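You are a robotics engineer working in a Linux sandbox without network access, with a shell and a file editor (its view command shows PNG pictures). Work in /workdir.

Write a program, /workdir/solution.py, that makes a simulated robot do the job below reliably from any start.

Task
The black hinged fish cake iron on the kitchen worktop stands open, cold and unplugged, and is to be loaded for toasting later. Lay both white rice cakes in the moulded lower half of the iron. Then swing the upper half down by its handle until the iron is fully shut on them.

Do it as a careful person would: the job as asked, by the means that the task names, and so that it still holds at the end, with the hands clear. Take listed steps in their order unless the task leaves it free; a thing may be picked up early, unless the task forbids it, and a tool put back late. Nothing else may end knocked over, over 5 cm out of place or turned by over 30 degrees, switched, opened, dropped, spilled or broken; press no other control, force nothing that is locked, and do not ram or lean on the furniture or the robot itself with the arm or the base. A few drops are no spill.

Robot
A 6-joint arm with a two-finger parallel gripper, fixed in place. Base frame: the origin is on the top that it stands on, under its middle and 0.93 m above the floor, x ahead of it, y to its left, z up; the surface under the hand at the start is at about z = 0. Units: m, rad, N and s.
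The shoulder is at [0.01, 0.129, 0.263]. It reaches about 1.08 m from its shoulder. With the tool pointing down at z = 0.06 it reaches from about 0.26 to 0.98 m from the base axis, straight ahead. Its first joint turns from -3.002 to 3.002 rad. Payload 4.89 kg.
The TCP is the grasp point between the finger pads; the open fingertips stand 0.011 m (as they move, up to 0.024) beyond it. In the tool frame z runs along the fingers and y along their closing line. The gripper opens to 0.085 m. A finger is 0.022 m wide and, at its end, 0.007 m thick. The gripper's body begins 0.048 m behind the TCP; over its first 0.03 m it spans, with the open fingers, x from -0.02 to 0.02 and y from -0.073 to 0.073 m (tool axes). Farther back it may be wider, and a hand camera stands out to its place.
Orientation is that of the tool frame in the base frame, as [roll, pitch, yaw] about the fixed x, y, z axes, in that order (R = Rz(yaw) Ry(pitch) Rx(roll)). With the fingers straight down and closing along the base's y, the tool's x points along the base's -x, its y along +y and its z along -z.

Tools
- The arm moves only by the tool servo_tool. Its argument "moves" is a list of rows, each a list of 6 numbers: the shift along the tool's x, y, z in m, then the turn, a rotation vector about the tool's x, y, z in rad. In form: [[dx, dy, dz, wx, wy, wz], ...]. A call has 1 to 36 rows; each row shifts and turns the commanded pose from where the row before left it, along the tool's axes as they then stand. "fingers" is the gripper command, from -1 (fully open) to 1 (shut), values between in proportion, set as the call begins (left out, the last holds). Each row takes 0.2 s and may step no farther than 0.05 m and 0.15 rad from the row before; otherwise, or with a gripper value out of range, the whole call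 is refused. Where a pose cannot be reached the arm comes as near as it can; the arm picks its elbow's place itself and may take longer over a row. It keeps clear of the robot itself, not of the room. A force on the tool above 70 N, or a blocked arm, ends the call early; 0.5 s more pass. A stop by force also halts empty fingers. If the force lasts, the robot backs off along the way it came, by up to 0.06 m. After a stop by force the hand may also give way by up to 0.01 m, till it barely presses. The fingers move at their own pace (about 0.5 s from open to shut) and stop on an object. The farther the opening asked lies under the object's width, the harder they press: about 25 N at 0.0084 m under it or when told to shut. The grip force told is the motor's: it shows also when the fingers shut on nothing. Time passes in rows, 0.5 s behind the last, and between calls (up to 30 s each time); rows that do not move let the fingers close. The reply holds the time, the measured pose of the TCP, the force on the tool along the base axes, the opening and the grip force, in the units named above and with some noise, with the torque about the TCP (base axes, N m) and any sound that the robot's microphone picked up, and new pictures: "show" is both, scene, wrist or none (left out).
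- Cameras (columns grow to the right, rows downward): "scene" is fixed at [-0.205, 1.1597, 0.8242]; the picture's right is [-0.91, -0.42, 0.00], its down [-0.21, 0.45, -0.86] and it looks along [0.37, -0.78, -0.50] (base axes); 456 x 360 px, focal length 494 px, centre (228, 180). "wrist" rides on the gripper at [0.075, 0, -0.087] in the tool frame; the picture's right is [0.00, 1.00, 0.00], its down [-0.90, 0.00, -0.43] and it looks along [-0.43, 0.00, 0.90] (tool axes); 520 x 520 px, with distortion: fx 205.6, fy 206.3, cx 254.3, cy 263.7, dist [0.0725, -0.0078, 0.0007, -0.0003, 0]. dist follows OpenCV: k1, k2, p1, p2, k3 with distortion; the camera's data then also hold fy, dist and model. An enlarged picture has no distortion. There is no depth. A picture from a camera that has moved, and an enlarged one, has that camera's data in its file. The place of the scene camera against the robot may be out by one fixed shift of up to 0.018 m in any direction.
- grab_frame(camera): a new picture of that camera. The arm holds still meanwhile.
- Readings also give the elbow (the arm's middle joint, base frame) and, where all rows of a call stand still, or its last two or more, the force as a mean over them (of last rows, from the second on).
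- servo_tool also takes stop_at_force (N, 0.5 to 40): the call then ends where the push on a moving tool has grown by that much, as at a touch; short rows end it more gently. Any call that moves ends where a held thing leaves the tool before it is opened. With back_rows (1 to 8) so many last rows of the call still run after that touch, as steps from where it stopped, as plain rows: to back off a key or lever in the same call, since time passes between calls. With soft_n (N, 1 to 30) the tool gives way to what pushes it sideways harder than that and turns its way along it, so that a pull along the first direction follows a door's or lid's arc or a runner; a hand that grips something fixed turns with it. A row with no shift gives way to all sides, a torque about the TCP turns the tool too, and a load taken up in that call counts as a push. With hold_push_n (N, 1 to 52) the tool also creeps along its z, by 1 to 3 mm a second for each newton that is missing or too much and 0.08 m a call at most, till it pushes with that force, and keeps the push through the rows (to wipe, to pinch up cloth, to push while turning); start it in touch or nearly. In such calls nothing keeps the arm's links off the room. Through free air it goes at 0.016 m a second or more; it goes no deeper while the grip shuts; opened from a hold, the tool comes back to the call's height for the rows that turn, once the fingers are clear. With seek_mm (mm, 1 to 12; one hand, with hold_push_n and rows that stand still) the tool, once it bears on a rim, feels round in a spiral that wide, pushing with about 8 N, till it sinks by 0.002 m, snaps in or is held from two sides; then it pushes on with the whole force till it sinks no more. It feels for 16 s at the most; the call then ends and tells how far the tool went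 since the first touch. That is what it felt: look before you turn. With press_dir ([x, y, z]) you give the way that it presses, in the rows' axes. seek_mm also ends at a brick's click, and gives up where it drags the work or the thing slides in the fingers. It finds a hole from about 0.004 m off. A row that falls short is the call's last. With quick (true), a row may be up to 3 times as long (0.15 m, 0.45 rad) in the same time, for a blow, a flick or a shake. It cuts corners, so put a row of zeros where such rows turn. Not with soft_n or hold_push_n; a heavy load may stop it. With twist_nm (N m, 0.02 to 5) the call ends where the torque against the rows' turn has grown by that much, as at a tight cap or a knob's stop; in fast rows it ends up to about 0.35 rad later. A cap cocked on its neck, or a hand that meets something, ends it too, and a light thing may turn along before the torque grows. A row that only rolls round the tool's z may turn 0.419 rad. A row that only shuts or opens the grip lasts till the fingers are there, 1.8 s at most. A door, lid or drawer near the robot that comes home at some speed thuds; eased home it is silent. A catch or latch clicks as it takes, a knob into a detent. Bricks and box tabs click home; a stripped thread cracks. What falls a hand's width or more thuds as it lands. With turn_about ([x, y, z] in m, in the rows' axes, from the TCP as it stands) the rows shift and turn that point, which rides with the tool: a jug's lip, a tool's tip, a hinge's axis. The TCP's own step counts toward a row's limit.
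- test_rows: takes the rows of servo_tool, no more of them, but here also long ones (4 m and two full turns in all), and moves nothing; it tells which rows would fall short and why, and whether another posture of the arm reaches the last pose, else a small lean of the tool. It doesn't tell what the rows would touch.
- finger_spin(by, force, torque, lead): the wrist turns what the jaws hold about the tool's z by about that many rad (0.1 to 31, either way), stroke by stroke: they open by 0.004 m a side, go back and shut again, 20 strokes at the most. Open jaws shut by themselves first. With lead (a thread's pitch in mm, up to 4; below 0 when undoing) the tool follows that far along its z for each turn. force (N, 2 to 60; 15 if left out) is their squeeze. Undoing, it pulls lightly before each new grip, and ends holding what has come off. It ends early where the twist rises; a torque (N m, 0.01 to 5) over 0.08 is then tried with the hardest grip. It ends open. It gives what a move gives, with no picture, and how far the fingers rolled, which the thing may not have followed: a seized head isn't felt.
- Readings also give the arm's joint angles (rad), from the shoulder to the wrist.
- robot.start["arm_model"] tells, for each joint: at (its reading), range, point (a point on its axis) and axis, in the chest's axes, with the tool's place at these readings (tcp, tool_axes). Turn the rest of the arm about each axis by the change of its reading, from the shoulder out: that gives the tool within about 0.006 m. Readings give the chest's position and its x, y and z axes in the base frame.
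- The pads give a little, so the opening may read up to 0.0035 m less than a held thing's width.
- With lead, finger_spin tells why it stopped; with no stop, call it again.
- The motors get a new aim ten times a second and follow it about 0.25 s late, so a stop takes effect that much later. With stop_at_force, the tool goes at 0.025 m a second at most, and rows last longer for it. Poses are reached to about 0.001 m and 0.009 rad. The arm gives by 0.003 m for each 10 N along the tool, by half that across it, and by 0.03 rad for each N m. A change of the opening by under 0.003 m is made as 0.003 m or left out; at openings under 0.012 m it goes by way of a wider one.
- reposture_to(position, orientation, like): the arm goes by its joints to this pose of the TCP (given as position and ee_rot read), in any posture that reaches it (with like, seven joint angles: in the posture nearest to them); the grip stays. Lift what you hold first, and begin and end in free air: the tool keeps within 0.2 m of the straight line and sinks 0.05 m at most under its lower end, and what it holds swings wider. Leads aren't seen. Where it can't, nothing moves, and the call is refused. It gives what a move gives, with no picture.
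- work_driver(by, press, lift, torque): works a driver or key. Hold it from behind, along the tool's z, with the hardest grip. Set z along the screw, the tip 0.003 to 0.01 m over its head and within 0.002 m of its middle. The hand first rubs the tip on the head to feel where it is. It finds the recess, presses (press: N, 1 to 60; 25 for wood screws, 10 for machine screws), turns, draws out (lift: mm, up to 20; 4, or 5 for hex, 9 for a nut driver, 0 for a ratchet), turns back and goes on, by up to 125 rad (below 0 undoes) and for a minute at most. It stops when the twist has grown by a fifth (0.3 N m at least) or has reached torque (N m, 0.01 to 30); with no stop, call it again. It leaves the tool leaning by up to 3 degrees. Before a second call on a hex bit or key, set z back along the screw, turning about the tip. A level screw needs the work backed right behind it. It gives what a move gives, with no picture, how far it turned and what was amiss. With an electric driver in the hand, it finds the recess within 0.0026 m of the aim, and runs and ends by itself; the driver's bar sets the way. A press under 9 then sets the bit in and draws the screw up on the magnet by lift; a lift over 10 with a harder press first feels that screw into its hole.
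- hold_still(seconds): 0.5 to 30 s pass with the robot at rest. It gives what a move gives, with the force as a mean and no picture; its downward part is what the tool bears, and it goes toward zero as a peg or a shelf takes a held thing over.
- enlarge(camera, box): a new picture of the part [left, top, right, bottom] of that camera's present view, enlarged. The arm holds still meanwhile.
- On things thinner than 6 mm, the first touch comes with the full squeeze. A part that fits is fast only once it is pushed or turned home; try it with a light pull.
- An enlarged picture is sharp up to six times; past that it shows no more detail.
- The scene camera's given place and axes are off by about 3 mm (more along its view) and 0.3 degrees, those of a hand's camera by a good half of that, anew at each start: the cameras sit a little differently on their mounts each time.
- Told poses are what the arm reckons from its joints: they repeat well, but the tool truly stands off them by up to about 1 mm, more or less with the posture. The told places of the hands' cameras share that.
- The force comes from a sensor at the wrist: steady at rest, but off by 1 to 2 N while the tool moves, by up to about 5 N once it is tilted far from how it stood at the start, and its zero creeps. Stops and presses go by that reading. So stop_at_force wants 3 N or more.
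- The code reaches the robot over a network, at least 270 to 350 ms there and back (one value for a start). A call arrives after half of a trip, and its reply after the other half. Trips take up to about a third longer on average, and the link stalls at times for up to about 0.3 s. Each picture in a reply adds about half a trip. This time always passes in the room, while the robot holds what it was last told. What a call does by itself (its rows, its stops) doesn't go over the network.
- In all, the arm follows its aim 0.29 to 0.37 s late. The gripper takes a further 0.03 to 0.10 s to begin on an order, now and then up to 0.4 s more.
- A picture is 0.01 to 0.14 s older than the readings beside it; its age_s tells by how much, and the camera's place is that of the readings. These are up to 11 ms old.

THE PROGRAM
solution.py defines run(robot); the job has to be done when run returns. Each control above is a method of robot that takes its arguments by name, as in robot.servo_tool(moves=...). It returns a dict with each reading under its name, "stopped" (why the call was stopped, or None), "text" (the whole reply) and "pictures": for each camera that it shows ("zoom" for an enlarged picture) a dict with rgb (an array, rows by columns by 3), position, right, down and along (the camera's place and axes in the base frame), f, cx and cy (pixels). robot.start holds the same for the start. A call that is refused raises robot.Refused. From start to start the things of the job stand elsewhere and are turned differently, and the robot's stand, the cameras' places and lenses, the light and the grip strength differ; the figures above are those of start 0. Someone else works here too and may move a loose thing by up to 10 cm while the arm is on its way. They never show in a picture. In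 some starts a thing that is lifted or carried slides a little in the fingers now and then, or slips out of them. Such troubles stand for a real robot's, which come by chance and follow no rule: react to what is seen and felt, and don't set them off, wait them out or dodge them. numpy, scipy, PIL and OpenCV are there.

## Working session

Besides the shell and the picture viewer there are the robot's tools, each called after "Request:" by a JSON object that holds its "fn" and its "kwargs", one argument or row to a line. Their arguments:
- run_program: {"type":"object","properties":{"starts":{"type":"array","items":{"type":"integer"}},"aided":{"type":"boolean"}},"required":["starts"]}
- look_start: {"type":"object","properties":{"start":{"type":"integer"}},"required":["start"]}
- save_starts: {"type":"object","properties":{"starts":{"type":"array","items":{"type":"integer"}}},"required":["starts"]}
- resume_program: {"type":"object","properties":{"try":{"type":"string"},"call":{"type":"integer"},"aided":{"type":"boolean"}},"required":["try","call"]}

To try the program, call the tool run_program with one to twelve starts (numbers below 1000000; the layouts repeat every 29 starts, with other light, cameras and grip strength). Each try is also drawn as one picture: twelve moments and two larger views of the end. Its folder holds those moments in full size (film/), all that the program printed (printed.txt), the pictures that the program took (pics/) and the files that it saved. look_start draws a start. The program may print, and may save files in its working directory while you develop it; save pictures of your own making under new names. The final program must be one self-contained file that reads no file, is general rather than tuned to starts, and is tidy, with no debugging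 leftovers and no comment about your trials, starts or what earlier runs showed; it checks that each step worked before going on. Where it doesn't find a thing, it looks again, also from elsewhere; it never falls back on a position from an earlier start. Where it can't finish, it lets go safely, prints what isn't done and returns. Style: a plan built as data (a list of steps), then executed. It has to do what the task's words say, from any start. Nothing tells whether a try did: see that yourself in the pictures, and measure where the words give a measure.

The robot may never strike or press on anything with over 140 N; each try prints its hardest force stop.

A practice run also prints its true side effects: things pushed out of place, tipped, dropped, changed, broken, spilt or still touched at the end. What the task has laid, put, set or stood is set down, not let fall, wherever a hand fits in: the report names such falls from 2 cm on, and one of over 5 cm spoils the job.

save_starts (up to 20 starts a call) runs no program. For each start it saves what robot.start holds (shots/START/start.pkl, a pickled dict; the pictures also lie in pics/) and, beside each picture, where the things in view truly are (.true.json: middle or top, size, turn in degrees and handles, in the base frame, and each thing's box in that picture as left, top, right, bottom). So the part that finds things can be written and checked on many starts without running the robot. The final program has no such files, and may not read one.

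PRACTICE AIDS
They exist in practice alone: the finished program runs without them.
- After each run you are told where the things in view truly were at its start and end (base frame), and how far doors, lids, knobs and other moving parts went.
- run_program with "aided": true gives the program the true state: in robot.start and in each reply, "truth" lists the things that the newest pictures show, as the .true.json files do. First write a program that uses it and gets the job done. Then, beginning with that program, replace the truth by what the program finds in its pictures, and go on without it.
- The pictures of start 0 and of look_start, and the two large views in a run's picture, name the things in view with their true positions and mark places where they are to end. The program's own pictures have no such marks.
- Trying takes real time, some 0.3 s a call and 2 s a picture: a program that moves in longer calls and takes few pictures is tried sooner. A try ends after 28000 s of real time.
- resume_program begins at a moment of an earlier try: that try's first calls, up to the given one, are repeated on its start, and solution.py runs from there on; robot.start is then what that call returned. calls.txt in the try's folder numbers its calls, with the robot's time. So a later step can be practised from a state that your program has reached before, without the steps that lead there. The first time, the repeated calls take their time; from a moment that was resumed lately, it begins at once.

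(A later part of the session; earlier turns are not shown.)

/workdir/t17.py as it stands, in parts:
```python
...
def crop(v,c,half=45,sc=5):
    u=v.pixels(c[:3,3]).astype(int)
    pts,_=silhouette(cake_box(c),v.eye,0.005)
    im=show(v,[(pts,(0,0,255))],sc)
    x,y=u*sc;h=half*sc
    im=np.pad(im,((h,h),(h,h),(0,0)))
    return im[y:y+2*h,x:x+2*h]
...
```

```bash
cd /workdir && cat solution.py
```

```text
"""Lay two rice cakes in the open fish cake iron, then shut it by its handle.

PLAN, at the end, lists the steps. Each is carried out, checked by a fresh look
and repeated if need be. The parts before it are the things' shapes, the robot,
the finding of things in pictures and the choice of grips and routes.

Poses are 4 x 4 matrices in the base frame. The iron's own frame lies on the
worktop under the middle of the mould: x to the iron's front, y along its hinge.
A cake's frame has x along its length, y along its width, z through it.
"""
import contextlib
import copy
import functools
import itertools
from collections import Counter, namedtuple

import cv2
import numpy as np
from scipy import ndimage
from scipy.spatial import ConvexHull
from scipy.spatial.transform import Rotation

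X, Y, Z = np.eye(3)
CUBE = np.array(list(itertools.product((-1, 0, 1), repeat=3)))
LEVEL = CUBE[CUBE[:, 2] == 0]

# Shapes and sizes of the things (m).
CAKE_HALF = np.array([0.030, 0.020, 0.008])
CAKE_ROUNDING = 0.003
MOULD_FLOOR = 0.038
MOULD_RIM = 0.058
MOULD_HALF = 0.070
FISH_X = 0.034                                 # the fish lie this far before and behind the middle
MARKS = np.array([[0.1082, -0.0703, 0.041],    # red lamp
                  [0.1082, -0.0555, 0.041],    # green lamp
                  [0.1067, 0.0593, 0.045]])    # label on the button
HINGE = np.array([-0.095, 0.0, 0.070])
HANDLE = np.array([0.218, 0.0, 0.012])         # the bar's middle, in the lid's frame
HANDLE_RADIUS = 0.007
LID_STOP = np.radians(100)                     # how far the hinge opens
FULL_OPENING = 0.085


class Trouble(Exception):
    """A step did not work out this time."""


def require(condition, complaint):
    if not condition:
        raise Trouble(complaint)


# ---------------------------------------------------------------- geometry

def pose(position=(0, 0, 0), axes=np.eye(3)):
    result = np.eye(4)
    result[:3, :3], result[:3, 3] = axes, position
    return result


def turn(axis, angle):
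    return cv2.Rodrigues(np.asarray(axis, float) * angle)[0]


def turn_vector(axes):
    return Rotation.from_matrix(axes).as_rotvec()


def unit(v):
    return v / np.linalg.norm(v, axis=-1, keepdims=True)


def carry(frame, points):
    """Points given in a frame, in the frame's parent."""
    return np.asarray(points) @ frame[:3, :3].T + frame[:3, 3]


def local(frame, points):
    return (np.asarray(points) - frame[:3, 3]) @ frame[:3, :3]


def shifted(frame, shift):
    return pose(frame[:3, 3] + shift, frame[:3, :3])


def gap(a, b):
    """Distance and angle between two poses."""
    return (np.linalg.norm(a[:3, 3] - b[:3, 3]),
            np.linalg.norm(turn_vector(a[:3, :3].T @ b[:3, :3])))


def line(a, b, step, angle_step=0.12):
    """Poses on the straight way from a (left out) to b."""
    distance, angle = gap(a, b)
    count = max(1, int(np.ceil(max(distance / step, angle / angle_step))))
    spin = turn_vector(a[:3, :3].T @ b[:3, :3])
    return [pose(a[:3, 3] + t * (b[:3, 3] - a[:3, 3]), a[:3, :3] @ turn(spin, t))
            for t in np.arange(1, count + 1) / count]


class Box(namedtuple("Box", "frame half rounding", defaults=(0.0,))):
    @classmethod
    def spanning(cls, frame, x, y, z):
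        low, high = np.array([x, y, z], float).T
        return cls(frame @ pose((low + high) / 2), (high - low) / 2)

    def distance(self, points):
        beyond = np.abs(local(self.frame, points)) - self.half
        return np.linalg.norm(np.maximum(beyond, 0), axis=-1) + np.minimum(beyond.max(-1), 0)


def cake_box(cake):
    return Box(cake, CAKE_HALF, CAKE_ROUNDING)


def underside(cake):
    return cake[2, 3] - np.abs(cake[2, :3]) @ CAKE_HALF


def upward(cake):
    """The normal of a cake's most level face."""
    face = np.abs(cake[2, :3]).argmax()
    return cake[:3, face] * np.sign(cake[2, face])


def leans(cake):
    return upward(cake)[2] < np.cos(np.radians(12))


def floor_under(iron, position):
    return MOULD_FLOOR if np.abs(local(iron, position)[:2]).max() < MOULD_HALF else 0.0


def is_laid(iron, cake):
    """Whether a cake lies flat on the mould's floor, in its front or its rear half."""
    corners = local(iron, carry(cake, CUBE * (CAKE_HALF - CAKE_ROUNDING)))
    flat = not leans(cake) and abs(cake[2, 3] - CAKE_HALF[2] - MOULD_FLOOR) < 0.007
    in_one_half = corners[:, 0].min() > -0.012 or corners[:, 0].max() < 0.012
    return flat and in_one_half and np.abs(corners[:, :2]).max() < MOULD_HALF + 0.002


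def lid_frame(iron, angle):
    return iron @ pose(HINGE, turn(Y, -angle))


def iron_solids(iron, angle):
    """Boxes that enclose the iron, with its lid at this angle."""
    lid, inner, outer = lid_frame(iron, angle), MOULD_HALF, 0.090
    return [
        Box.spanning(iron, (-0.105, 0.125), (-0.1, 0.1), (0, MOULD_FLOOR)),
        Box.spanning(iron, (outer, 0.125), (-0.1, 0.1), (0, 0.046)),
        Box.spanning(iron, (inner, outer), (-outer, outer), (0, MOULD_RIM)),
        Box.spanning(iron, (-0.105, -inner), (-outer, outer), (0, HINGE[2])),
        Box.spanning(iron, (-outer, outer), (inner, outer), (0, MOULD_RIM)),
        Box.spanning(iron, (-outer, outer), (-outer, -inner), (0, MOULD_RIM)),
        Box.spanning(lid, (0.0, 0.188), (-0.1, 0.1), (-0.004, 0.030)),
        Box.spanning(lid, (0.188, 0.226), (-0.052, 0.052), (0.005, 0.019)),
    ]


# ---------------------------------------------------------------- the robot

def tip_reach(opening):
    """How far the fingertips stand beyond the TCP; they swing on links."""
    return np.sqrt(0.0575 ** 2 - (opening / 2 - 0.0057) ** 2) - 0.033


def finger_command(opening):
    return float(np.clip(1 - 2 * opening / FULL_OPENING, -1, 1))


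@functools.lru_cache(maxsize=32)
def hand_balls(opening):
    """The gripper and its camera as rows of (x, y, z, radius) in the tool frame."""
    tip, half = tip_reach(opening), opening / 2
    finger = [(x, half + 0.004, tip - back, 0.004)
              for x in (-0.008, 0, 0.008) for back in (0.004, 0.011, 0.018)]
    finger += [(x, half + out, tip - back, radius) for x in (-0.006, 0.006)
               for out, back, radius in ((0.006, 0.026, 0.007), (0.010, 0.036, 0.009),
                                         (0.022, 0.050, 0.010))]
    finger += [(x, y, z, 0.012) for x in (-0.008, 0.008)
               for y, z in ((0.047 + half / 3, -0.060), (0.050 + half / 5, -0.080),
                            (0.015 + half / 2, -0.050))]
    body = [(0, 0, -0.075, 0.028), (0, 0, -0.105, 0.044), (0, 0, -0.145, 0.046),
            (0.050, 0, -0.120, 0.022), (0.080, 0, -0.098, 0.032)]
    return np.array(finger + [(x, -y, z, r) for x, y, z, r in finger] + body)


class Kinematics:
    """The arm's chain of joints, from the model that the robot gives of itself."""

    def __init__(self, start):
        model = start["arm_model"]
        chest = pose(start["chest position"], np.transpose(start["chest axes"]))
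        self.used = [i for i, axis in enumerate(model["axis"]) if np.any(axis)]
        self.zero = np.array(model["at"])[self.used]
        self.low, self.high = np.array(model["range"])[self.used].T
        points = carry(chest, np.array(model["point"])[self.used])
        axes = unit(np.array(model["axis"])[self.used]) @ chest[:3, :3].T
        self.lines = np.stack([np.insert(points, 3, 1, axis=1), np.insert(axes, 3, 0, axis=1)], -1)
        self.twists = np.zeros((len(axes), 4, 4))
        self.twists[:, :3, :3] = np.cross(np.eye(3), axes[:, None])
        self.twists[:, :3, 3] = np.cross(points, axes)
        tool_axes = Rotation.from_matrix(np.transpose(model["tool_axes"])).as_matrix()
        self.tool = chest @ pose(model["tcp"], tool_axes)

    def forward(self, joints):
        """The tool's pose, and a point and the direction of each joint's axis."""
        angles = (joints - self.zero)[:, None, None]
        spins = (np.eye(4) + np.sin(angles) * self.twists
                 + (1 - np.cos(angles)) * self.twists @ self.twists)
        frames = np.array(list(itertools.accumulate(spins, np.matmul)))
        lines = frames @ self.lines
        return frames[-1] @ self.tool, lines[:, :3, 0], lines[:, :3, 1]

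    def inverse(self, target, joints):
        """Joint angles for a tool pose, in the posture of the given ones; or None."""
        joints = np.array(joints)
        for _ in range(25):
            tool, points, axes = self.forward(joints)
            error = np.concatenate([target[:3, 3] - tool[:3, 3],
                                    cv2.Rodrigues(target[:3, :3] @ tool[:3, :3].T)[0][:, 0]])
            if np.abs(error).max() < 1e-4:
                joints[-1] = (joints[-1] + np.pi) % (2 * np.pi) - np.pi
                inside = (joints > self.low + 0.05) & (joints < self.high - 0.05)
                return joints if inside.all() else None
            jacobian = np.hstack([np.cross(axes, tool[:3, 3] - points), axes]).T
            damped = jacobian.T @ jacobian + 1e-6 * np.eye(len(joints))
            step = np.linalg.solve(damped, jacobian.T @ error)
            joints += step / max(1, np.abs(step[:-1]).max() / 0.5)
        return None

    def link_balls(self, joints):
        """The forearm and the wrist as rows of (x, y, z, radius)."""
        tool, points, axes = self.forward(joints)
        elbow, first, second = points[2:5]
        centre = second + axes[4] * ((tool[:3, 3] - second) @ axes[4])
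        links = [(elbow, first, (0, 0.3), 0.062), (elbow, first, (0.3, 1), 0.046),
                 (first, second, (-0.16, 1), 0.045), (second, centre, (-0.1, 1.1), 0.045),
                 (centre, tool[:3, 3], (-0.08, 0.3), 0.046)]
        return np.vstack([[*a, radius] + np.outer(np.linspace(*span, 9), [*(b - a), 0])
                          for a, b, span, radius in links])


class Arm:
    """Moves the robot through lists of tool poses and keeps its latest readings."""

    def __init__(self, robot):
        self.robot = robot
        self.kinematics = Kinematics(robot.start)
        self.reading = robot.start
        self.aim = self.tool

    @property
    def tool(self):
        axes = Rotation.from_euler("xyz", self.reading["ee_rot"]).as_matrix()
        return pose(self.reading["position"], axes)

    @property
    def joints(self):
        return np.array(self.reading["joint angles"])[self.kinematics.used]

    @property
    def opening(self):
        return self.reading["width"]

    def rows(self, poses):
        steps = [np.linalg.inv(a) @ b for a, b in zip([self.aim] + poses, poses)]
        return [np.r_[s[:3, 3], turn_vector(s[:3, :3])].tolist() for s in steps]

    def can_follow(self, poses):
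        sparse = poses[::-int(np.ceil(len(poses) / 36))][::-1]
        return "fall short" not in self.robot.test_rows(moves=self.rows(sparse))["text"]

    def follow(self, poses, **options):
        """Go through the poses; False if a touch, a loss or a limit ended the move early."""
        poses = line(self.aim, poses[0], 0.048, 0.14) + poses[1:]
        for first in range(0, len(poses), 36):
            part = poses[first:first + 36]
            self.reading = self.robot.servo_tool(moves=self.rows(part), **options)
            distance, angle = gap(self.tool, part[-1])
            on_aim = not self.reading["stopped"] and distance < 0.0025 and angle < 0.02
            self.aim = part[-1] if on_aim else self.tool
            if self.reading["stopped"] or distance > 0.01 or angle > 0.06:
                return False
        return True

    def straight(self, target, step=0.02, **options):
        return self.follow(line(self.aim, target, step), **options)

    def set_fingers(self, opening):
        self.reading = self.robot.servo_tool(moves=[[0.0] * 6] * 4,
                                             fingers=finger_command(opening))
        if self.reading["stopped"]:
            self.reading = self.robot.hold_still(seconds=0.5)
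            self.aim = self.tool

    def grips_with(self, force):
        """Whether the grip is this firm. Its reading is noisy, so a low one is taken again."""
        for _ in range(2):
            if self.reading["grip_force"] < force:
                self.reading = self.robot.hold_still(seconds=0.5)
        return self.reading["grip_force"] >= force

    def view(self, camera="wrist"):
        picture = self.robot.grab_frame(camera=camera)["pictures"][camera]
        return View(picture, self.body())

    def close_up(self, camera, view, middle, half):
        """An enlarged view of a place, of which this camera has just given a whole view."""
        size = np.array(view.light.shape[::-1])
        reach = np.minimum(half / view.pixel_size(middle) * size / size.min(), size / 2)
        centre = np.clip(np.nan_to_num(view.pixels(middle)), reach, size - reach)
        box = np.r_[centre - reach, centre + reach].astype(int).tolist()
        return View(self.robot.enlarge(camera=camera, box=box)["pictures"]["zoom"], self.body())

    def body(self):
        """The hand and the forearm as balls, where they now are."""
        hand = hand_balls(self.opening)
        return np.vstack([np.c_[carry(self.tool, hand[:, :3]), hand[:, 3]],
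                          self.kinematics.link_balls(self.joints)])


# ---------------------------------------------------------------- seeing

class View:
    """One picture with its camera. What the robot's own body hides reads as NaN."""

    def __init__(self, picture, body):
        self.eye = np.asarray(picture["position"], float)
        self.axes = np.array([picture[name] for name in ("right", "down", "along")], float)
        self.focal = np.array([picture["f"], picture.get("fy", picture["f"])])
        self.middle = np.array([picture["cx"], picture["cy"]]) - 0.5
        self.distortion = picture.get("dist", np.zeros(5))
        self.rgb = cv2.GaussianBlur(np.asarray(picture["rgb"], np.float32), (0, 0), 0.7)
        self.light = np.sqrt(self.rgb.mean(2) + 4)
        self.light /= np.percentile(self.light, 99)
        self.light[self.covered_by(body)] = np.nan

    def covered_by(self, balls):
        rows, columns = self.light.shape
        pixels = np.mgrid[:columns:2, :rows:2].T.astype(float) + 0.5
        flat = cv2.undistortPoints(((pixels - self.middle) / self.focal).reshape(-1, 1, 2),
                                   np.eye(3), np.asarray(self.distortion, float))
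        rays = unit(np.c_[flat[:, 0], np.ones(len(flat))]) @ self.axes
        covered = np.zeros(len(rays), bool)
        for centre, radius in zip(balls[:, :3] - self.eye, balls[:, 3] + 0.002):
            if centre @ centre > radius ** 2:
                covered |= rays @ centre > np.sqrt(centre @ centre - radius ** 2)
        return covered.reshape(pixels.shape[:2]).repeat(2, 0).repeat(2, 1)[:rows, :columns]

    def pixel_size(self, point):
        return max((point - self.eye) @ self.axes[2], 0.05) / self.focal[0]

    def pixels(self, points):
        x, y, z = np.moveaxis((points - self.eye) @ self.axes.T, -1, 0)
        z = np.where((z > 0.005) & (np.hypot(x, y) < 2.4 * z), z, np.nan)
< truncated lines 358-1071 >
... - cost, PUSH_OPENING)
            cost += crowding(room, seed, shifted(tool, stroke), (0, HOVER), limit - cost,
                             PUSH_OPENING, without=cake)
            if cost < limit:
                best, limit = Push(cake, tool, stroke, cost), cost
    return best


def next_move(room, seed, cakes):
    """Straight into the mould where that is easy, else first to a better place on the worktop."""
    move = (cheapest(into_mould(room, seed, cake, 0, EASY) for cake in cakes)
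            or cheapest(via_worktop(room, seed, cake) for cake in cakes))
    if move and move.cost < 2 * EASY:
        return move
    pushes = [best_push(room, seed, cake, move.cost if move else HARDEST) for cake in cakes]
    awkward = [into_mould(room, seed, cake, axis, HARDEST) for cake in cakes for axis in (0, 1)]
    return cheapest([move, *pushes, *awkward])


def handle_grip(iron, lid_angle):
    """The tool astride the handle's bar. It keeps a slant, so the bar turns between the pads."""
    slant = np.radians(35) + 0.15 * lid_angle
    along = -(np.cos(slant) * X + np.sin(slant) * Z)
    axes = np.c_[Y, np.cross(along, Y), along] @ turn(Y, np.radians(15))
    bar = carry(lid_frame(np.eye(4), lid_angle), HANDLE)
    return iron @ pose(bar, axes) @ pose(-BAR_IN_HAND)


def lid_angle_at(iron, tool):
    """The lid's angle when its handle is held by the tool at this pose."""
    x, _, z = local(iron, carry(tool, BAR_IN_HAND)) - HINGE
    return np.arctan2(z, x) - np.arctan2(HANDLE[2], HANDLE[0])


def viewpoints(iron, spot, height):
    """Tool poses from which the hand's camera looks down on a spot, the best first."""
    for higher, (lean, yaw) in itertools.product(
            (0, 0.05, -0.04), ((0, 0), (15, 0), (0, 30), (0, -30), (25, 0), (15, 45), (15, -45))):
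        heading = iron[:3, :3] @ turn(Z, np.radians(yaw))
        axes = heading @ turn(Y, np.radians(lean)) @ turn(X, np.pi)
        yield pose(np.r_[spot[:2], height + higher], axes)


# ---------------------------------------------------------------- the job

LOOK_HEIGHT = 0.21
OVER_MOULD = (0.05, 0, 0)                     # places to look down on, in the iron's frame
LOOKOUTS = [(0.05, -0.18, 0), (0.05, 0.16, 0), (0.0, -0.30, 0), (0.12, -0.08, 0)]
HANDLE_OPENING = 0.040
STAND_OFF = pose((0, 0, -0.06))
STAYS_OPEN, SHUT, PAST_SHUT = np.radians([80, 1.5, -4])    # angles of the lid
HOLDING = 0.35            # least grip force (N) that means something is between the pads
FIRM_ENOUGH = 0.7         # grip force (N) that carries a cake
CUT_SHORT = "the move was cut short"


class Job:
    """The arm, what it knows of the room, and the pieces of work that the plan is made of."""

    def __init__(self, robot):
        self.arm = Arm(robot)
        self.room = Room(self.arm.kinematics)
        self.way_out = None       # where the hand backs off to from among things
        self.taken = None         # the transfer under way, while the hand has its cake
        self.shut = False

    # Moving

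    def travel(self, targets, opening=None, without=None, load=None):
        """Go to the first of these tool poses that has a clear way; False if stopped short."""
        fingers = {"fingers": finger_command(opening)} if opening else {}
        opening = opening or self.arm.opening
        for target in targets:
            route = plan_route(self.arm, self.room, target, opening, without, load)
            if route:
                return self.arm.follow(route, **fingers)
        raise Trouble("there is no clear way for the arm")

    def look_down(self, spot, height=LOOK_HEIGHT):
        require(self.travel(viewpoints(self.room.iron, spot, height), FULL_OPENING), CUT_SHORT)
        return self.arm.view()

    def back_off(self):
        way_out, self.way_out = self.way_out, None
        if way_out is not None:
            for _ in range(3):
                if self.arm.straight(way_out, step=0.012):
                    return

    def let_go(self):
        """Put back a cake that is still held, loosen the fingers and back off."""
        arm = self.arm
        if self.taken and arm.grips_with(HOLDING):
            source = self.taken.grip.tool
            self.back_off()
            with contextlib.suppress(Trouble):
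                self.carry_to(shifted(source, LIFT * Z))
            self.lower(pose([*arm.aim[:2, 3], source[2, 3]], arm.aim[:3, :3]))
        if arm.grips_with(HOLDING):
            arm.set_fingers(min(arm.opening + 1.5 * RELEASE_ROOM, FULL_OPENING))
        self.taken = None
        self.back_off()

    # Looking

    def spot_iron(self):
        """Find the iron from afar, swinging the hand's camera round until it shows."""
        arm, room = self.arm, self.room
        if room.iron is not None:
            self.travel(viewpoints(room.iron, carry(room.iron, 0.1 * X), 0.36), FULL_OPENING)
        home = arm.aim
        for swing in (0, 1.0, -1.0):
            if swing:
                require(arm.straight(home @ pose(axes=turn(Z, swing))), CUT_SHORT)
            views = {camera: arm.view(camera) for camera in ("wrist", "scene")}
            for slab in dark_slabs(list(views.values()), 3):
                middle = slab[:3, 3]
                close_ups = [arm.close_up(camera, view, middle + 0.1 * Z, 0.24)
                             for camera, view in views.items()]
                for view in close_ups:
                    iron = iron_by_marks(view, middle, 0.07)
                    if iron is not None:
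                        room.set_iron(iron, room.lid_angle)
                        return
        raise Trouble("the iron is not to be seen")

    def survey(self):
        """Place the iron exactly, then look from other places until both cakes have shown well."""
        room = self.room
        room.cakes = []
        require(room.iron is not None, "the iron has not been found")
        views = [self.look_down(carry(room.iron, OVER_MOULD))]
        iron = iron_by_marks(views[0], room.iron[:3, 3], 0.12)
        require(iron is not None, "the iron is no longer where it was seen")
        room.set_iron(iron, room.lid_angle)
        glimpsed = [fit.frame for fit in find_cakes(views, room)]
        loose = [cake[:3, 3] for cake in glimpsed if not is_laid(iron, cake)]
        spots = [np.mean(loose, 0)] if loose else []
        fits = []
        for spot in spots + list(carry(iron, LOOKOUTS)):
            with contextlib.suppress(Trouble):
                views.append(self.look_down(spot))
                fits = max(find_cakes(views[-2:], room), fits,
                           key=lambda found: sum(fit.support for fit in found))
            if sum(fit.support > 0.68 for fit in fits) == 2:
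                break
        room.set_cakes([fit.frame for fit in fits])
        room.clutter = Clutter(views, iron, room.cakes)

    def laid(self):
        return sum(is_laid(self.room.iron, cake) for cake in self.room.cakes)

    # The cakes

    def move_cake(self):
        """Lay a loose cake in the mould or, if it is hard to get at, bring it to a better place."""
        room = self.room
        loose = [cake for cake in room.cakes if not is_laid(room.iron, cake)]
        require(loose, "no loose rice cake is to be seen")
        move = next_move(room, self.arm.joints, loose)
        require(move, "there is no room to move a rice cake")
        if isinstance(move, Push):
            self.push(move)
        else:
            self.pick_up(move)
            self.set_down(move)

    def come_down(self, cake, tool, opening):
        """Bring the fingers down beside a cake, correcting their pose by a last look at it."""
        arm, room = self.arm, self.room
        room.tried.append(tool)
        require(self.travel([shifted(tool, 2 * HOVER * Z)], opening), CUT_SHORT)
        self.way_out = arm.aim
        require(arm.straight(shifted(tool, HOVER * Z)), CUT_SHORT)
        seen = refit_cake(arm.view(), cake, room.solids)
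        distance, angle = gap(seen.frame, cake)
        require(seen.support > 0.55 and distance < 0.009 and angle < 0.15,
                "the rice cake is no longer where it was seen")
        tool = seen.frame @ np.linalg.inv(cake) @ tool
        above = shifted(tool, 0.8 * HOVER * Z)
        require(arm.follow(line(arm.aim, above, 0.01) + line(above, tool, 0.0024), stop_at_force=4),
                "the fingers met something beside the rice cake")
        return tool

    def push(self, move):
        """Slide a cake along with the shut fingers."""
        arm = self.arm
        tool = self.come_down(move.cake, move.tool, PUSH_OPENING)
        arm.straight(shifted(tool, move.stroke), step=0.005, stop_at_force=5)
        arm.straight(shifted(arm.aim, -0.6 * PUSH_GAP * unit(move.stroke)))
        self.way_out = shifted(arm.aim, HOVER * Z)
        self.back_off()

    def pick_up(self, transfer):
        """Close on a cake only as far as is needed to carry it, for it dents; then lift it."""
        arm, grip = self.arm, transfer.grip
        tool = self.come_down(transfer.cake, grip.tool, grip.size + GRIP_ROOM)
        arm.set_fingers(grip.size * (1 - SQUEEZE))
        if not arm.grips_with(FIRM_ENOUGH):
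            # Open and close anew: the fingers cannot tighten by so small a step.
            arm.set_fingers(grip.size + RELEASE_ROOM)
            arm.set_fingers(grip.size * (1 - 1.27 * SQUEEZE))
        require(arm.grips_with(HOLDING), "the fingers found no rice cake")
        self.taken, self.way_out = transfer, shifted(tool, LIFT * Z)
        self.back_off()

    def carry_to(self, tool):
        """Carry the held cake; a move that ended as it slid in the fingers is taken up again."""
        for _ in range(4):
            require(self.arm.grips_with(HOLDING), "the rice cake slipped out")
            arrived = self.travel([tool], without=self.taken.cake, load=self.taken.grip.load)
            if arrived and self.arm.grips_with(HOLDING):
                return
        raise Trouble("the rice cake could not be carried")

    def set_down(self, transfer):
        """Carry the held cake over its bed, allow for any slide in the fingers, and lay it."""
        arm, grip = self.arm, transfer.grip
        tool, approach = transfer.placing.tool, transfer.placing.bed.approach * Z
        self.carry_to(shifted(tool, approach))
        slide = slide_in(arm.view(), arm.tool, grip.load) * (1, 1, 0)
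        if np.linalg.norm(slide) > 0.004:
            tool = shifted(tool, -slide)
            self.carry_to(shifted(tool, approach))
        self.lower(tool)
        self.taken = None
        arm.set_fingers(grip.size + RELEASE_ROOM)
        self.back_off()

    def lower(self, tool):
        """Bring a held cake down gently till it rests."""
        arm, near = self.arm, shifted(tool, 0.012 * Z)
        self.way_out = shifted(tool, OVER_RIM * Z)
        for _ in range(4):
            quick = line(arm.aim, near, 0.005) if arm.aim[2, 3] > near[2, 3] else [arm.aim]
            arm.follow(quick + line(quick[-1], shifted(tool, -0.001 * Z), 0.0015), stop_at_force=3)
            if arm.tool[2, 3] < tool[2, 3] + 0.006 or not arm.grips_with(HOLDING):
                return

    # The lid

    def swing_lid(self, to, step, **options):
        """Take the held handle along its arc; False if stopped short."""
        arm, room = self.arm, self.room
        angles = np.linspace(room.lid_angle, to, int(abs(to - room.lid_angle) / step) + 2)
        try:
            return arm.follow([handle_grip(room.iron, angle) for angle in angles[1:]], **options)
        finally:
            room.set_iron(room.iron, lid_angle_at(room.iron, arm.tool))
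            self.way_out = arm.tool @ STAND_OFF

    def shut_lid(self):
        """Take the handle and ease the lid down until it bears on the lower half."""
        arm, room = self.arm, self.room
        angles = np.linspace(room.lid_angle, PAST_SHUT, 30)
        arc = [handle_grip(room.iron, angle) for angle in angles]
        require(self.travel([arc[0] @ STAND_OFF], HANDLE_OPENING), CUT_SHORT)
        self.way_out = arm.aim
        if room.lid_angle > STAYS_OPEN:
            lights = arm.view().sample(np.array(room.cakes)[:, :3, 3] - 0.01 * room.iron[:3, 0])
            require(not (lights < 0.55).any(), "a rice cake is no longer where it was laid")
        require(arm.can_follow(arc), "the arm cannot follow the lid's arc")
        require(arm.straight(arc[0], step=0.005, stop_at_force=6),
                "the fingers met something by the handle")
        arm.set_fingers(0)
        require(abs(arm.opening - 2 * HANDLE_RADIUS) < 0.004, "the fingers missed the handle")
        if self.swing_lid(np.radians(6), np.radians(2.7)):
            self.swing_lid(PAST_SHUT, np.radians(0.6), stop_at_force=8)
        if room.lid_angle > SHUT and arm.opening > HANDLE_RADIUS:
            print("  trouble: the lid does not shut; opening it again so that it cannot fall")
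            self.swing_lid(LID_STOP - SHUT, np.radians(2.7))
        arm.set_fingers(0.030)
        self.back_off()

    def look_at_lid(self):
        """The lid is shut if the hand felt it close and it still hides the cakes."""
        room = self.room
        if room.lid_angle < STAYS_OPEN:
            view = self.look_down(carry(room.iron, OVER_MOULD))
            hidden = not any(is_white([view], cake) for cake in room.cakes)
            self.shut = hidden and room.lid_angle < SHUT
            room.set_iron(room.iron, 0.0 if hidden else LID_STOP)
        if room.lid_angle > STAYS_OPEN:
            self.survey()


# ---------------------------------------------------------------- the plan

Step = namedtuple("Step", "words act look done tries")

PLAN = [
    Step("find the iron and the rice cakes",
         Job.spot_iron, Job.survey, lambda job: len(job.room.cakes) > 0, 5),
    Step("lay the first rice cake in the mould",
         Job.move_cake, Job.survey, lambda job: job.laid() >= 1, 12),
    Step("lay the second rice cake in the mould",
         Job.move_cake, Job.survey, lambda job: job.laid() >= 2, 12),
    Step("swing the lid shut by its handle and take the hand clear",
         Job.shut_lid, Job.look_at_lid, lambda job: job.shut, 4),
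]


def attempt(job, work):
    """Do a piece of work; if it runs into trouble, say so and free the hand."""
    try:
        work(job)
    except (Trouble, job.arm.robot.Refused) as trouble:
        print(f"  trouble: {trouble}")
        with contextlib.suppress(Trouble, job.arm.robot.Refused):
            job.let_go()


def run(robot):
    """Work on the first step of the plan that is not seen to be done, until none is left."""
    job, tries = Job(robot), Counter()
    while left := [step for step in PLAN if not step.done(job)]:
        step = left[0]
        if tries[step] == step.tries:
            print("NOT done: " + "; ".join(step.words for step in left))
            return
        tries[step] += 1
        attempt(job, step.act)
        attempt(job, step.look)
        if step.done(job):
            print(f"done: {step.words}")
```

```bash
cd /workdir && cat > /tmp/lastlook.py <<'EOF'
import sys, glob, os
from PIL import Image, ImageDraw
runs = sys.argv[2:]
rows = []
for r in runs:
    pics = sorted(glob.glob(f"runs/{r}/pics/*_wrist.png"))
    sel = pics[-4:]
    row = Image.new("RGB", (400*4, 400))
    for i, p in enumerate(sel):
        im = Image.open(p).convert("RGB").resize((400, 400))
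        ImageDraw.Draw(im).text((5, 5), r + " " + os.path.basename(p), fill=(255, 255, 0))
        row.paste(im, (400*i, 0))
    rows.append(row)
out = Image.new("RGB", (1600, 400*len(rows)))
for i, r in enumerate(rows):
    out.paste(r, (0, 400*i))
out.save(sys.argv[1])
EOF
python /tmp/lastlook.py /tmp/last_a.png 026_start104 026_start107 026_start109
```

```text
(no output)
```

View /tmp/last_a.png

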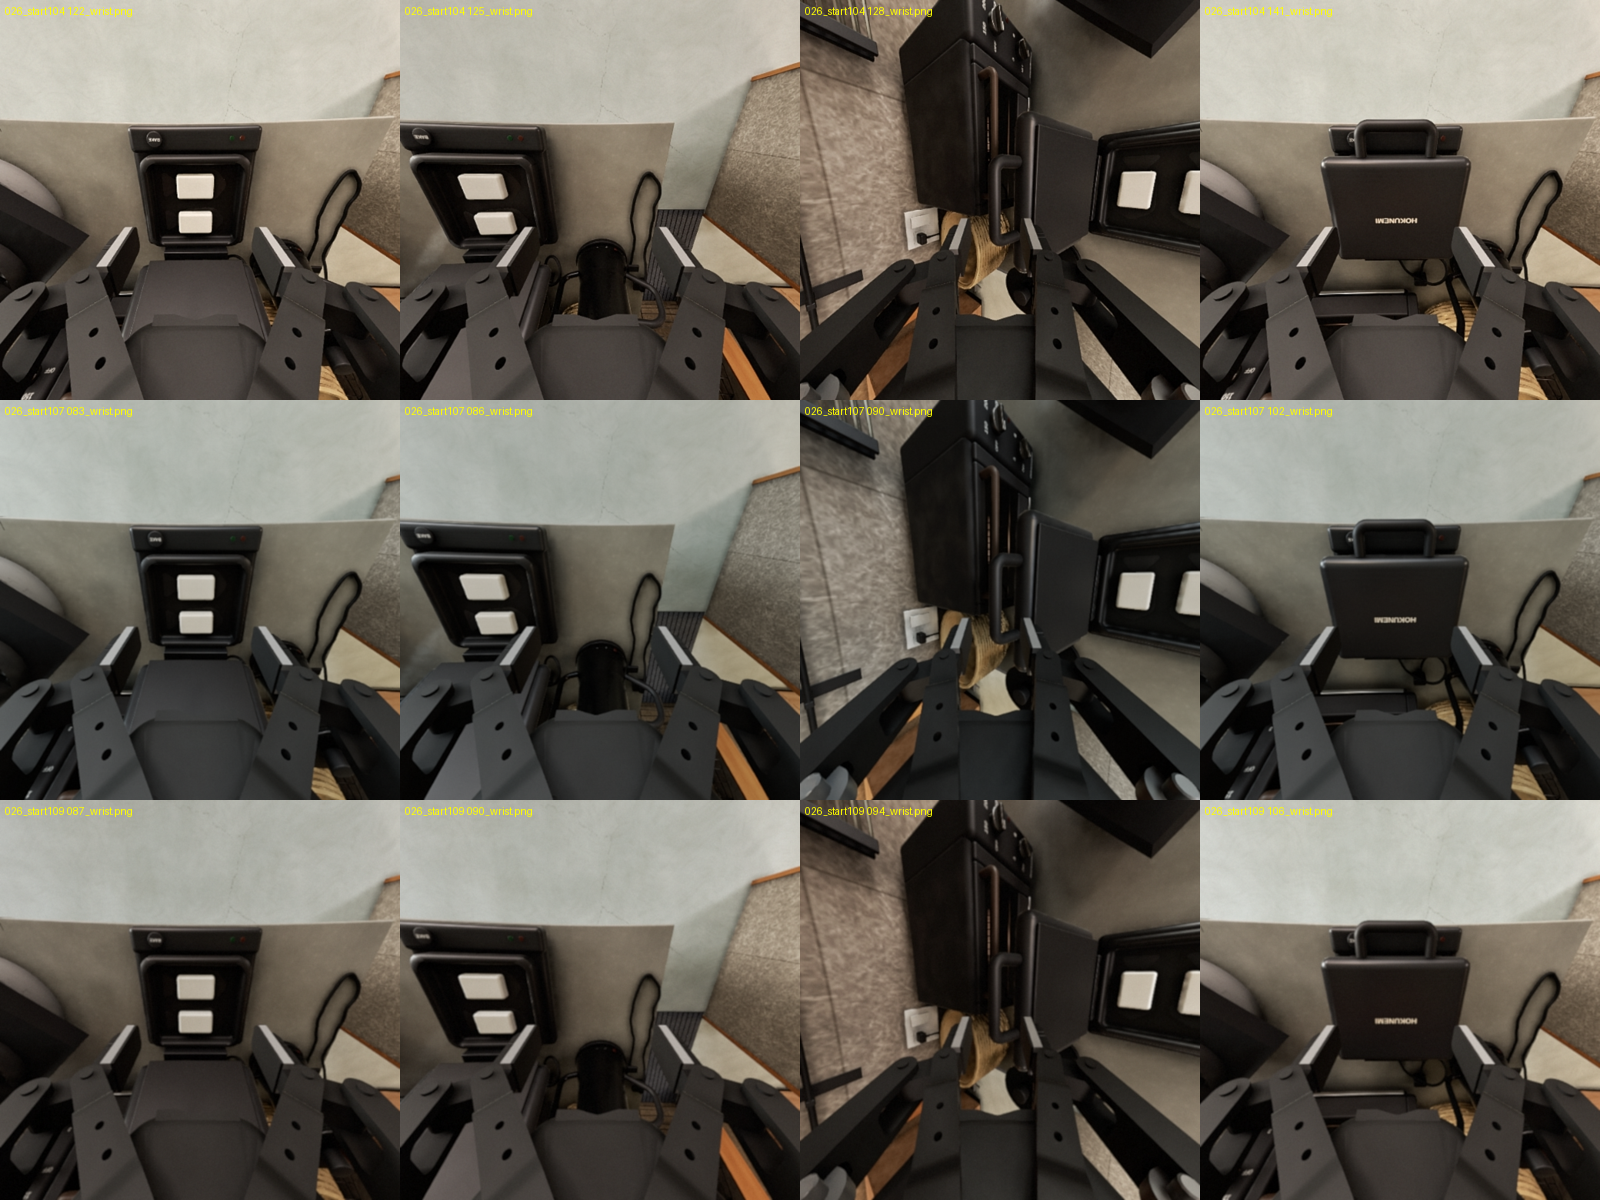

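```bash
cd /workdir && cat > /tmp/lastlook2.py <<'EOF'
import sys, glob, os
from PIL import Image, ImageDraw
runs = sys.argv[2:]
S = 300
cols = 3
n = len(runs)
rowsn = (n + cols - 1)//cols
out = Image.new("RGB", (2*S*cols, S*rowsn))
for k, r in enumerate(runs):
    pics = sorted(glob.glob(f"runs/{r}/pics/*_wrist.png"))
    sel = [pics[-4], pics[-1]]
    for i, p in enumerate(sel):
        im = Image.open(p).convert("RGB").crop((110, 100, 410, 400)).resize((S, S))
        ImageDraw.Draw(im).text((5, 5), r + " " + os.path.basename(p), fill=(255, 0, 0))
        out.paste(im, ((k % cols)*2*S + S*i, (k//cols)*S))
out.save(sys.argv[1])
EOF
python /tmp/lastlook2.py /tmp/last_b.png 026_start100 026_start101 026_start102 026_start103 026_start105 026_start106 026_start108; cat runs/026_start102/printed.txt; cut -c1-200 runs/026_start102/calls.txt | head -120
```

```text
done: find the iron and the rice cakes
done: lay the first rice cake in the mould
  trouble: the rice cake is no longer where it was seen
  trouble: the rice cake slipped out
done: lay the second rice cake in the mould
done: swing the lid shut by its handle and take the hand clear
1 0.2 s grab_frame
2 0.8 s grab_frame
3 6.7 s enlarge
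4 7.4 s enlarge
5 8.3 s test_rows
6 11.6 s servo_tool
7 11.9 s grab_frame
8 13.6 s test_rows
9 16.2 s servo_tool
10 16.6 s grab_frame
11 18.4 s test_rows
12 26.2 s servo_tool
13 27.6 s servo_tool
14 28.0 s grab_frame
15 31.8 s servo_tool
16 33.8 s servo_tool
17 35.1 s servo_tool
18 35.6 s test_rows
19 38.5 s servo_tool
20 38.9 s test_rows
21 40.6 s servo_tool
22 40.9 s grab_frame
23 44.8 s servo_tool
24 46.8 s servo_tool
25 48.7 s servo_tool
26 49.1 s test_rows
27 56.2 s servo_tool
28 56.5 s grab_frame
29 58.3 s test_rows
30 61.1 s servo_tool
31 61.5 s grab_frame
32 63.2 s test_rows
33 65.5 s servo_tool
34 66.9 s servo_tool
35 67.3 s grab_frame
36 69.0 s hold_still
37 70.3 s hold_still
38 72.0 s servo_tool
39 72.3 s test_rows
40 75.4 s servo_tool
41 75.8 s grab_frame
42 77.5 s test_rows
43 80.3 s servo_tool
44 80.8 s grab_frame
45 89.1 s test_rows
46 92.7 s servo_tool
47 94.1 s servo_tool
48 94.5 s grab_frame
49 98.2 s servo_tool
50 100.2 s servo_tool
51 101.8 s servo_tool
52 102.2 s test_rows
53 103.9 s servo_tool
54 105.3 s hold_still
55 106.7 s hold_still
56 108.1 s hold_still
57 109.4 s hold_still
58 110.8 s hold_still
59 112.2 s hold_still
60 112.5 s test_rows
61 116.2 s servo_tool
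62 116.5 s grab_frame
63 118.1 s test_rows
64 120.9 s servo_tool
65 121.4 s grab_frame
66 123.2 s test_rows
67 125.6 s servo_tool
68 127.0 s servo_tool
69 127.3 s grab_frame
70 131.1 s servo_tool
71 133.1 s servo_tool
72 134.6 s servo_tool
73 135.0 s test_rows
74 138.1 s servo_tool
75 138.4 s grab_frame
76 142.9 s servo_tool
77 144.9 s servo_tool
78 146.8 s servo_tool
79 147.1 s test_rows
80 149.2 s servo_tool
81 149.6 s grab_frame
82 151.3 s test_rows
83 153.9 s servo_tool
84 154.3 s grab_frame
85 155.7 s test_rows
86 160.0 s servo_tool
87 160.4 s grab_frame
88 161.0 s test_rows
89 164.4 s servo_tool
90 166.5 s servo_tool
91 174.5 s servo_tool
92 178.1 s servo_tool
93 180.1 s servo_tool
94 182.3 s servo_tool
95 182.7 s test_rows
96 186.9 s servo_tool
97 187.2 s grab_frame
```

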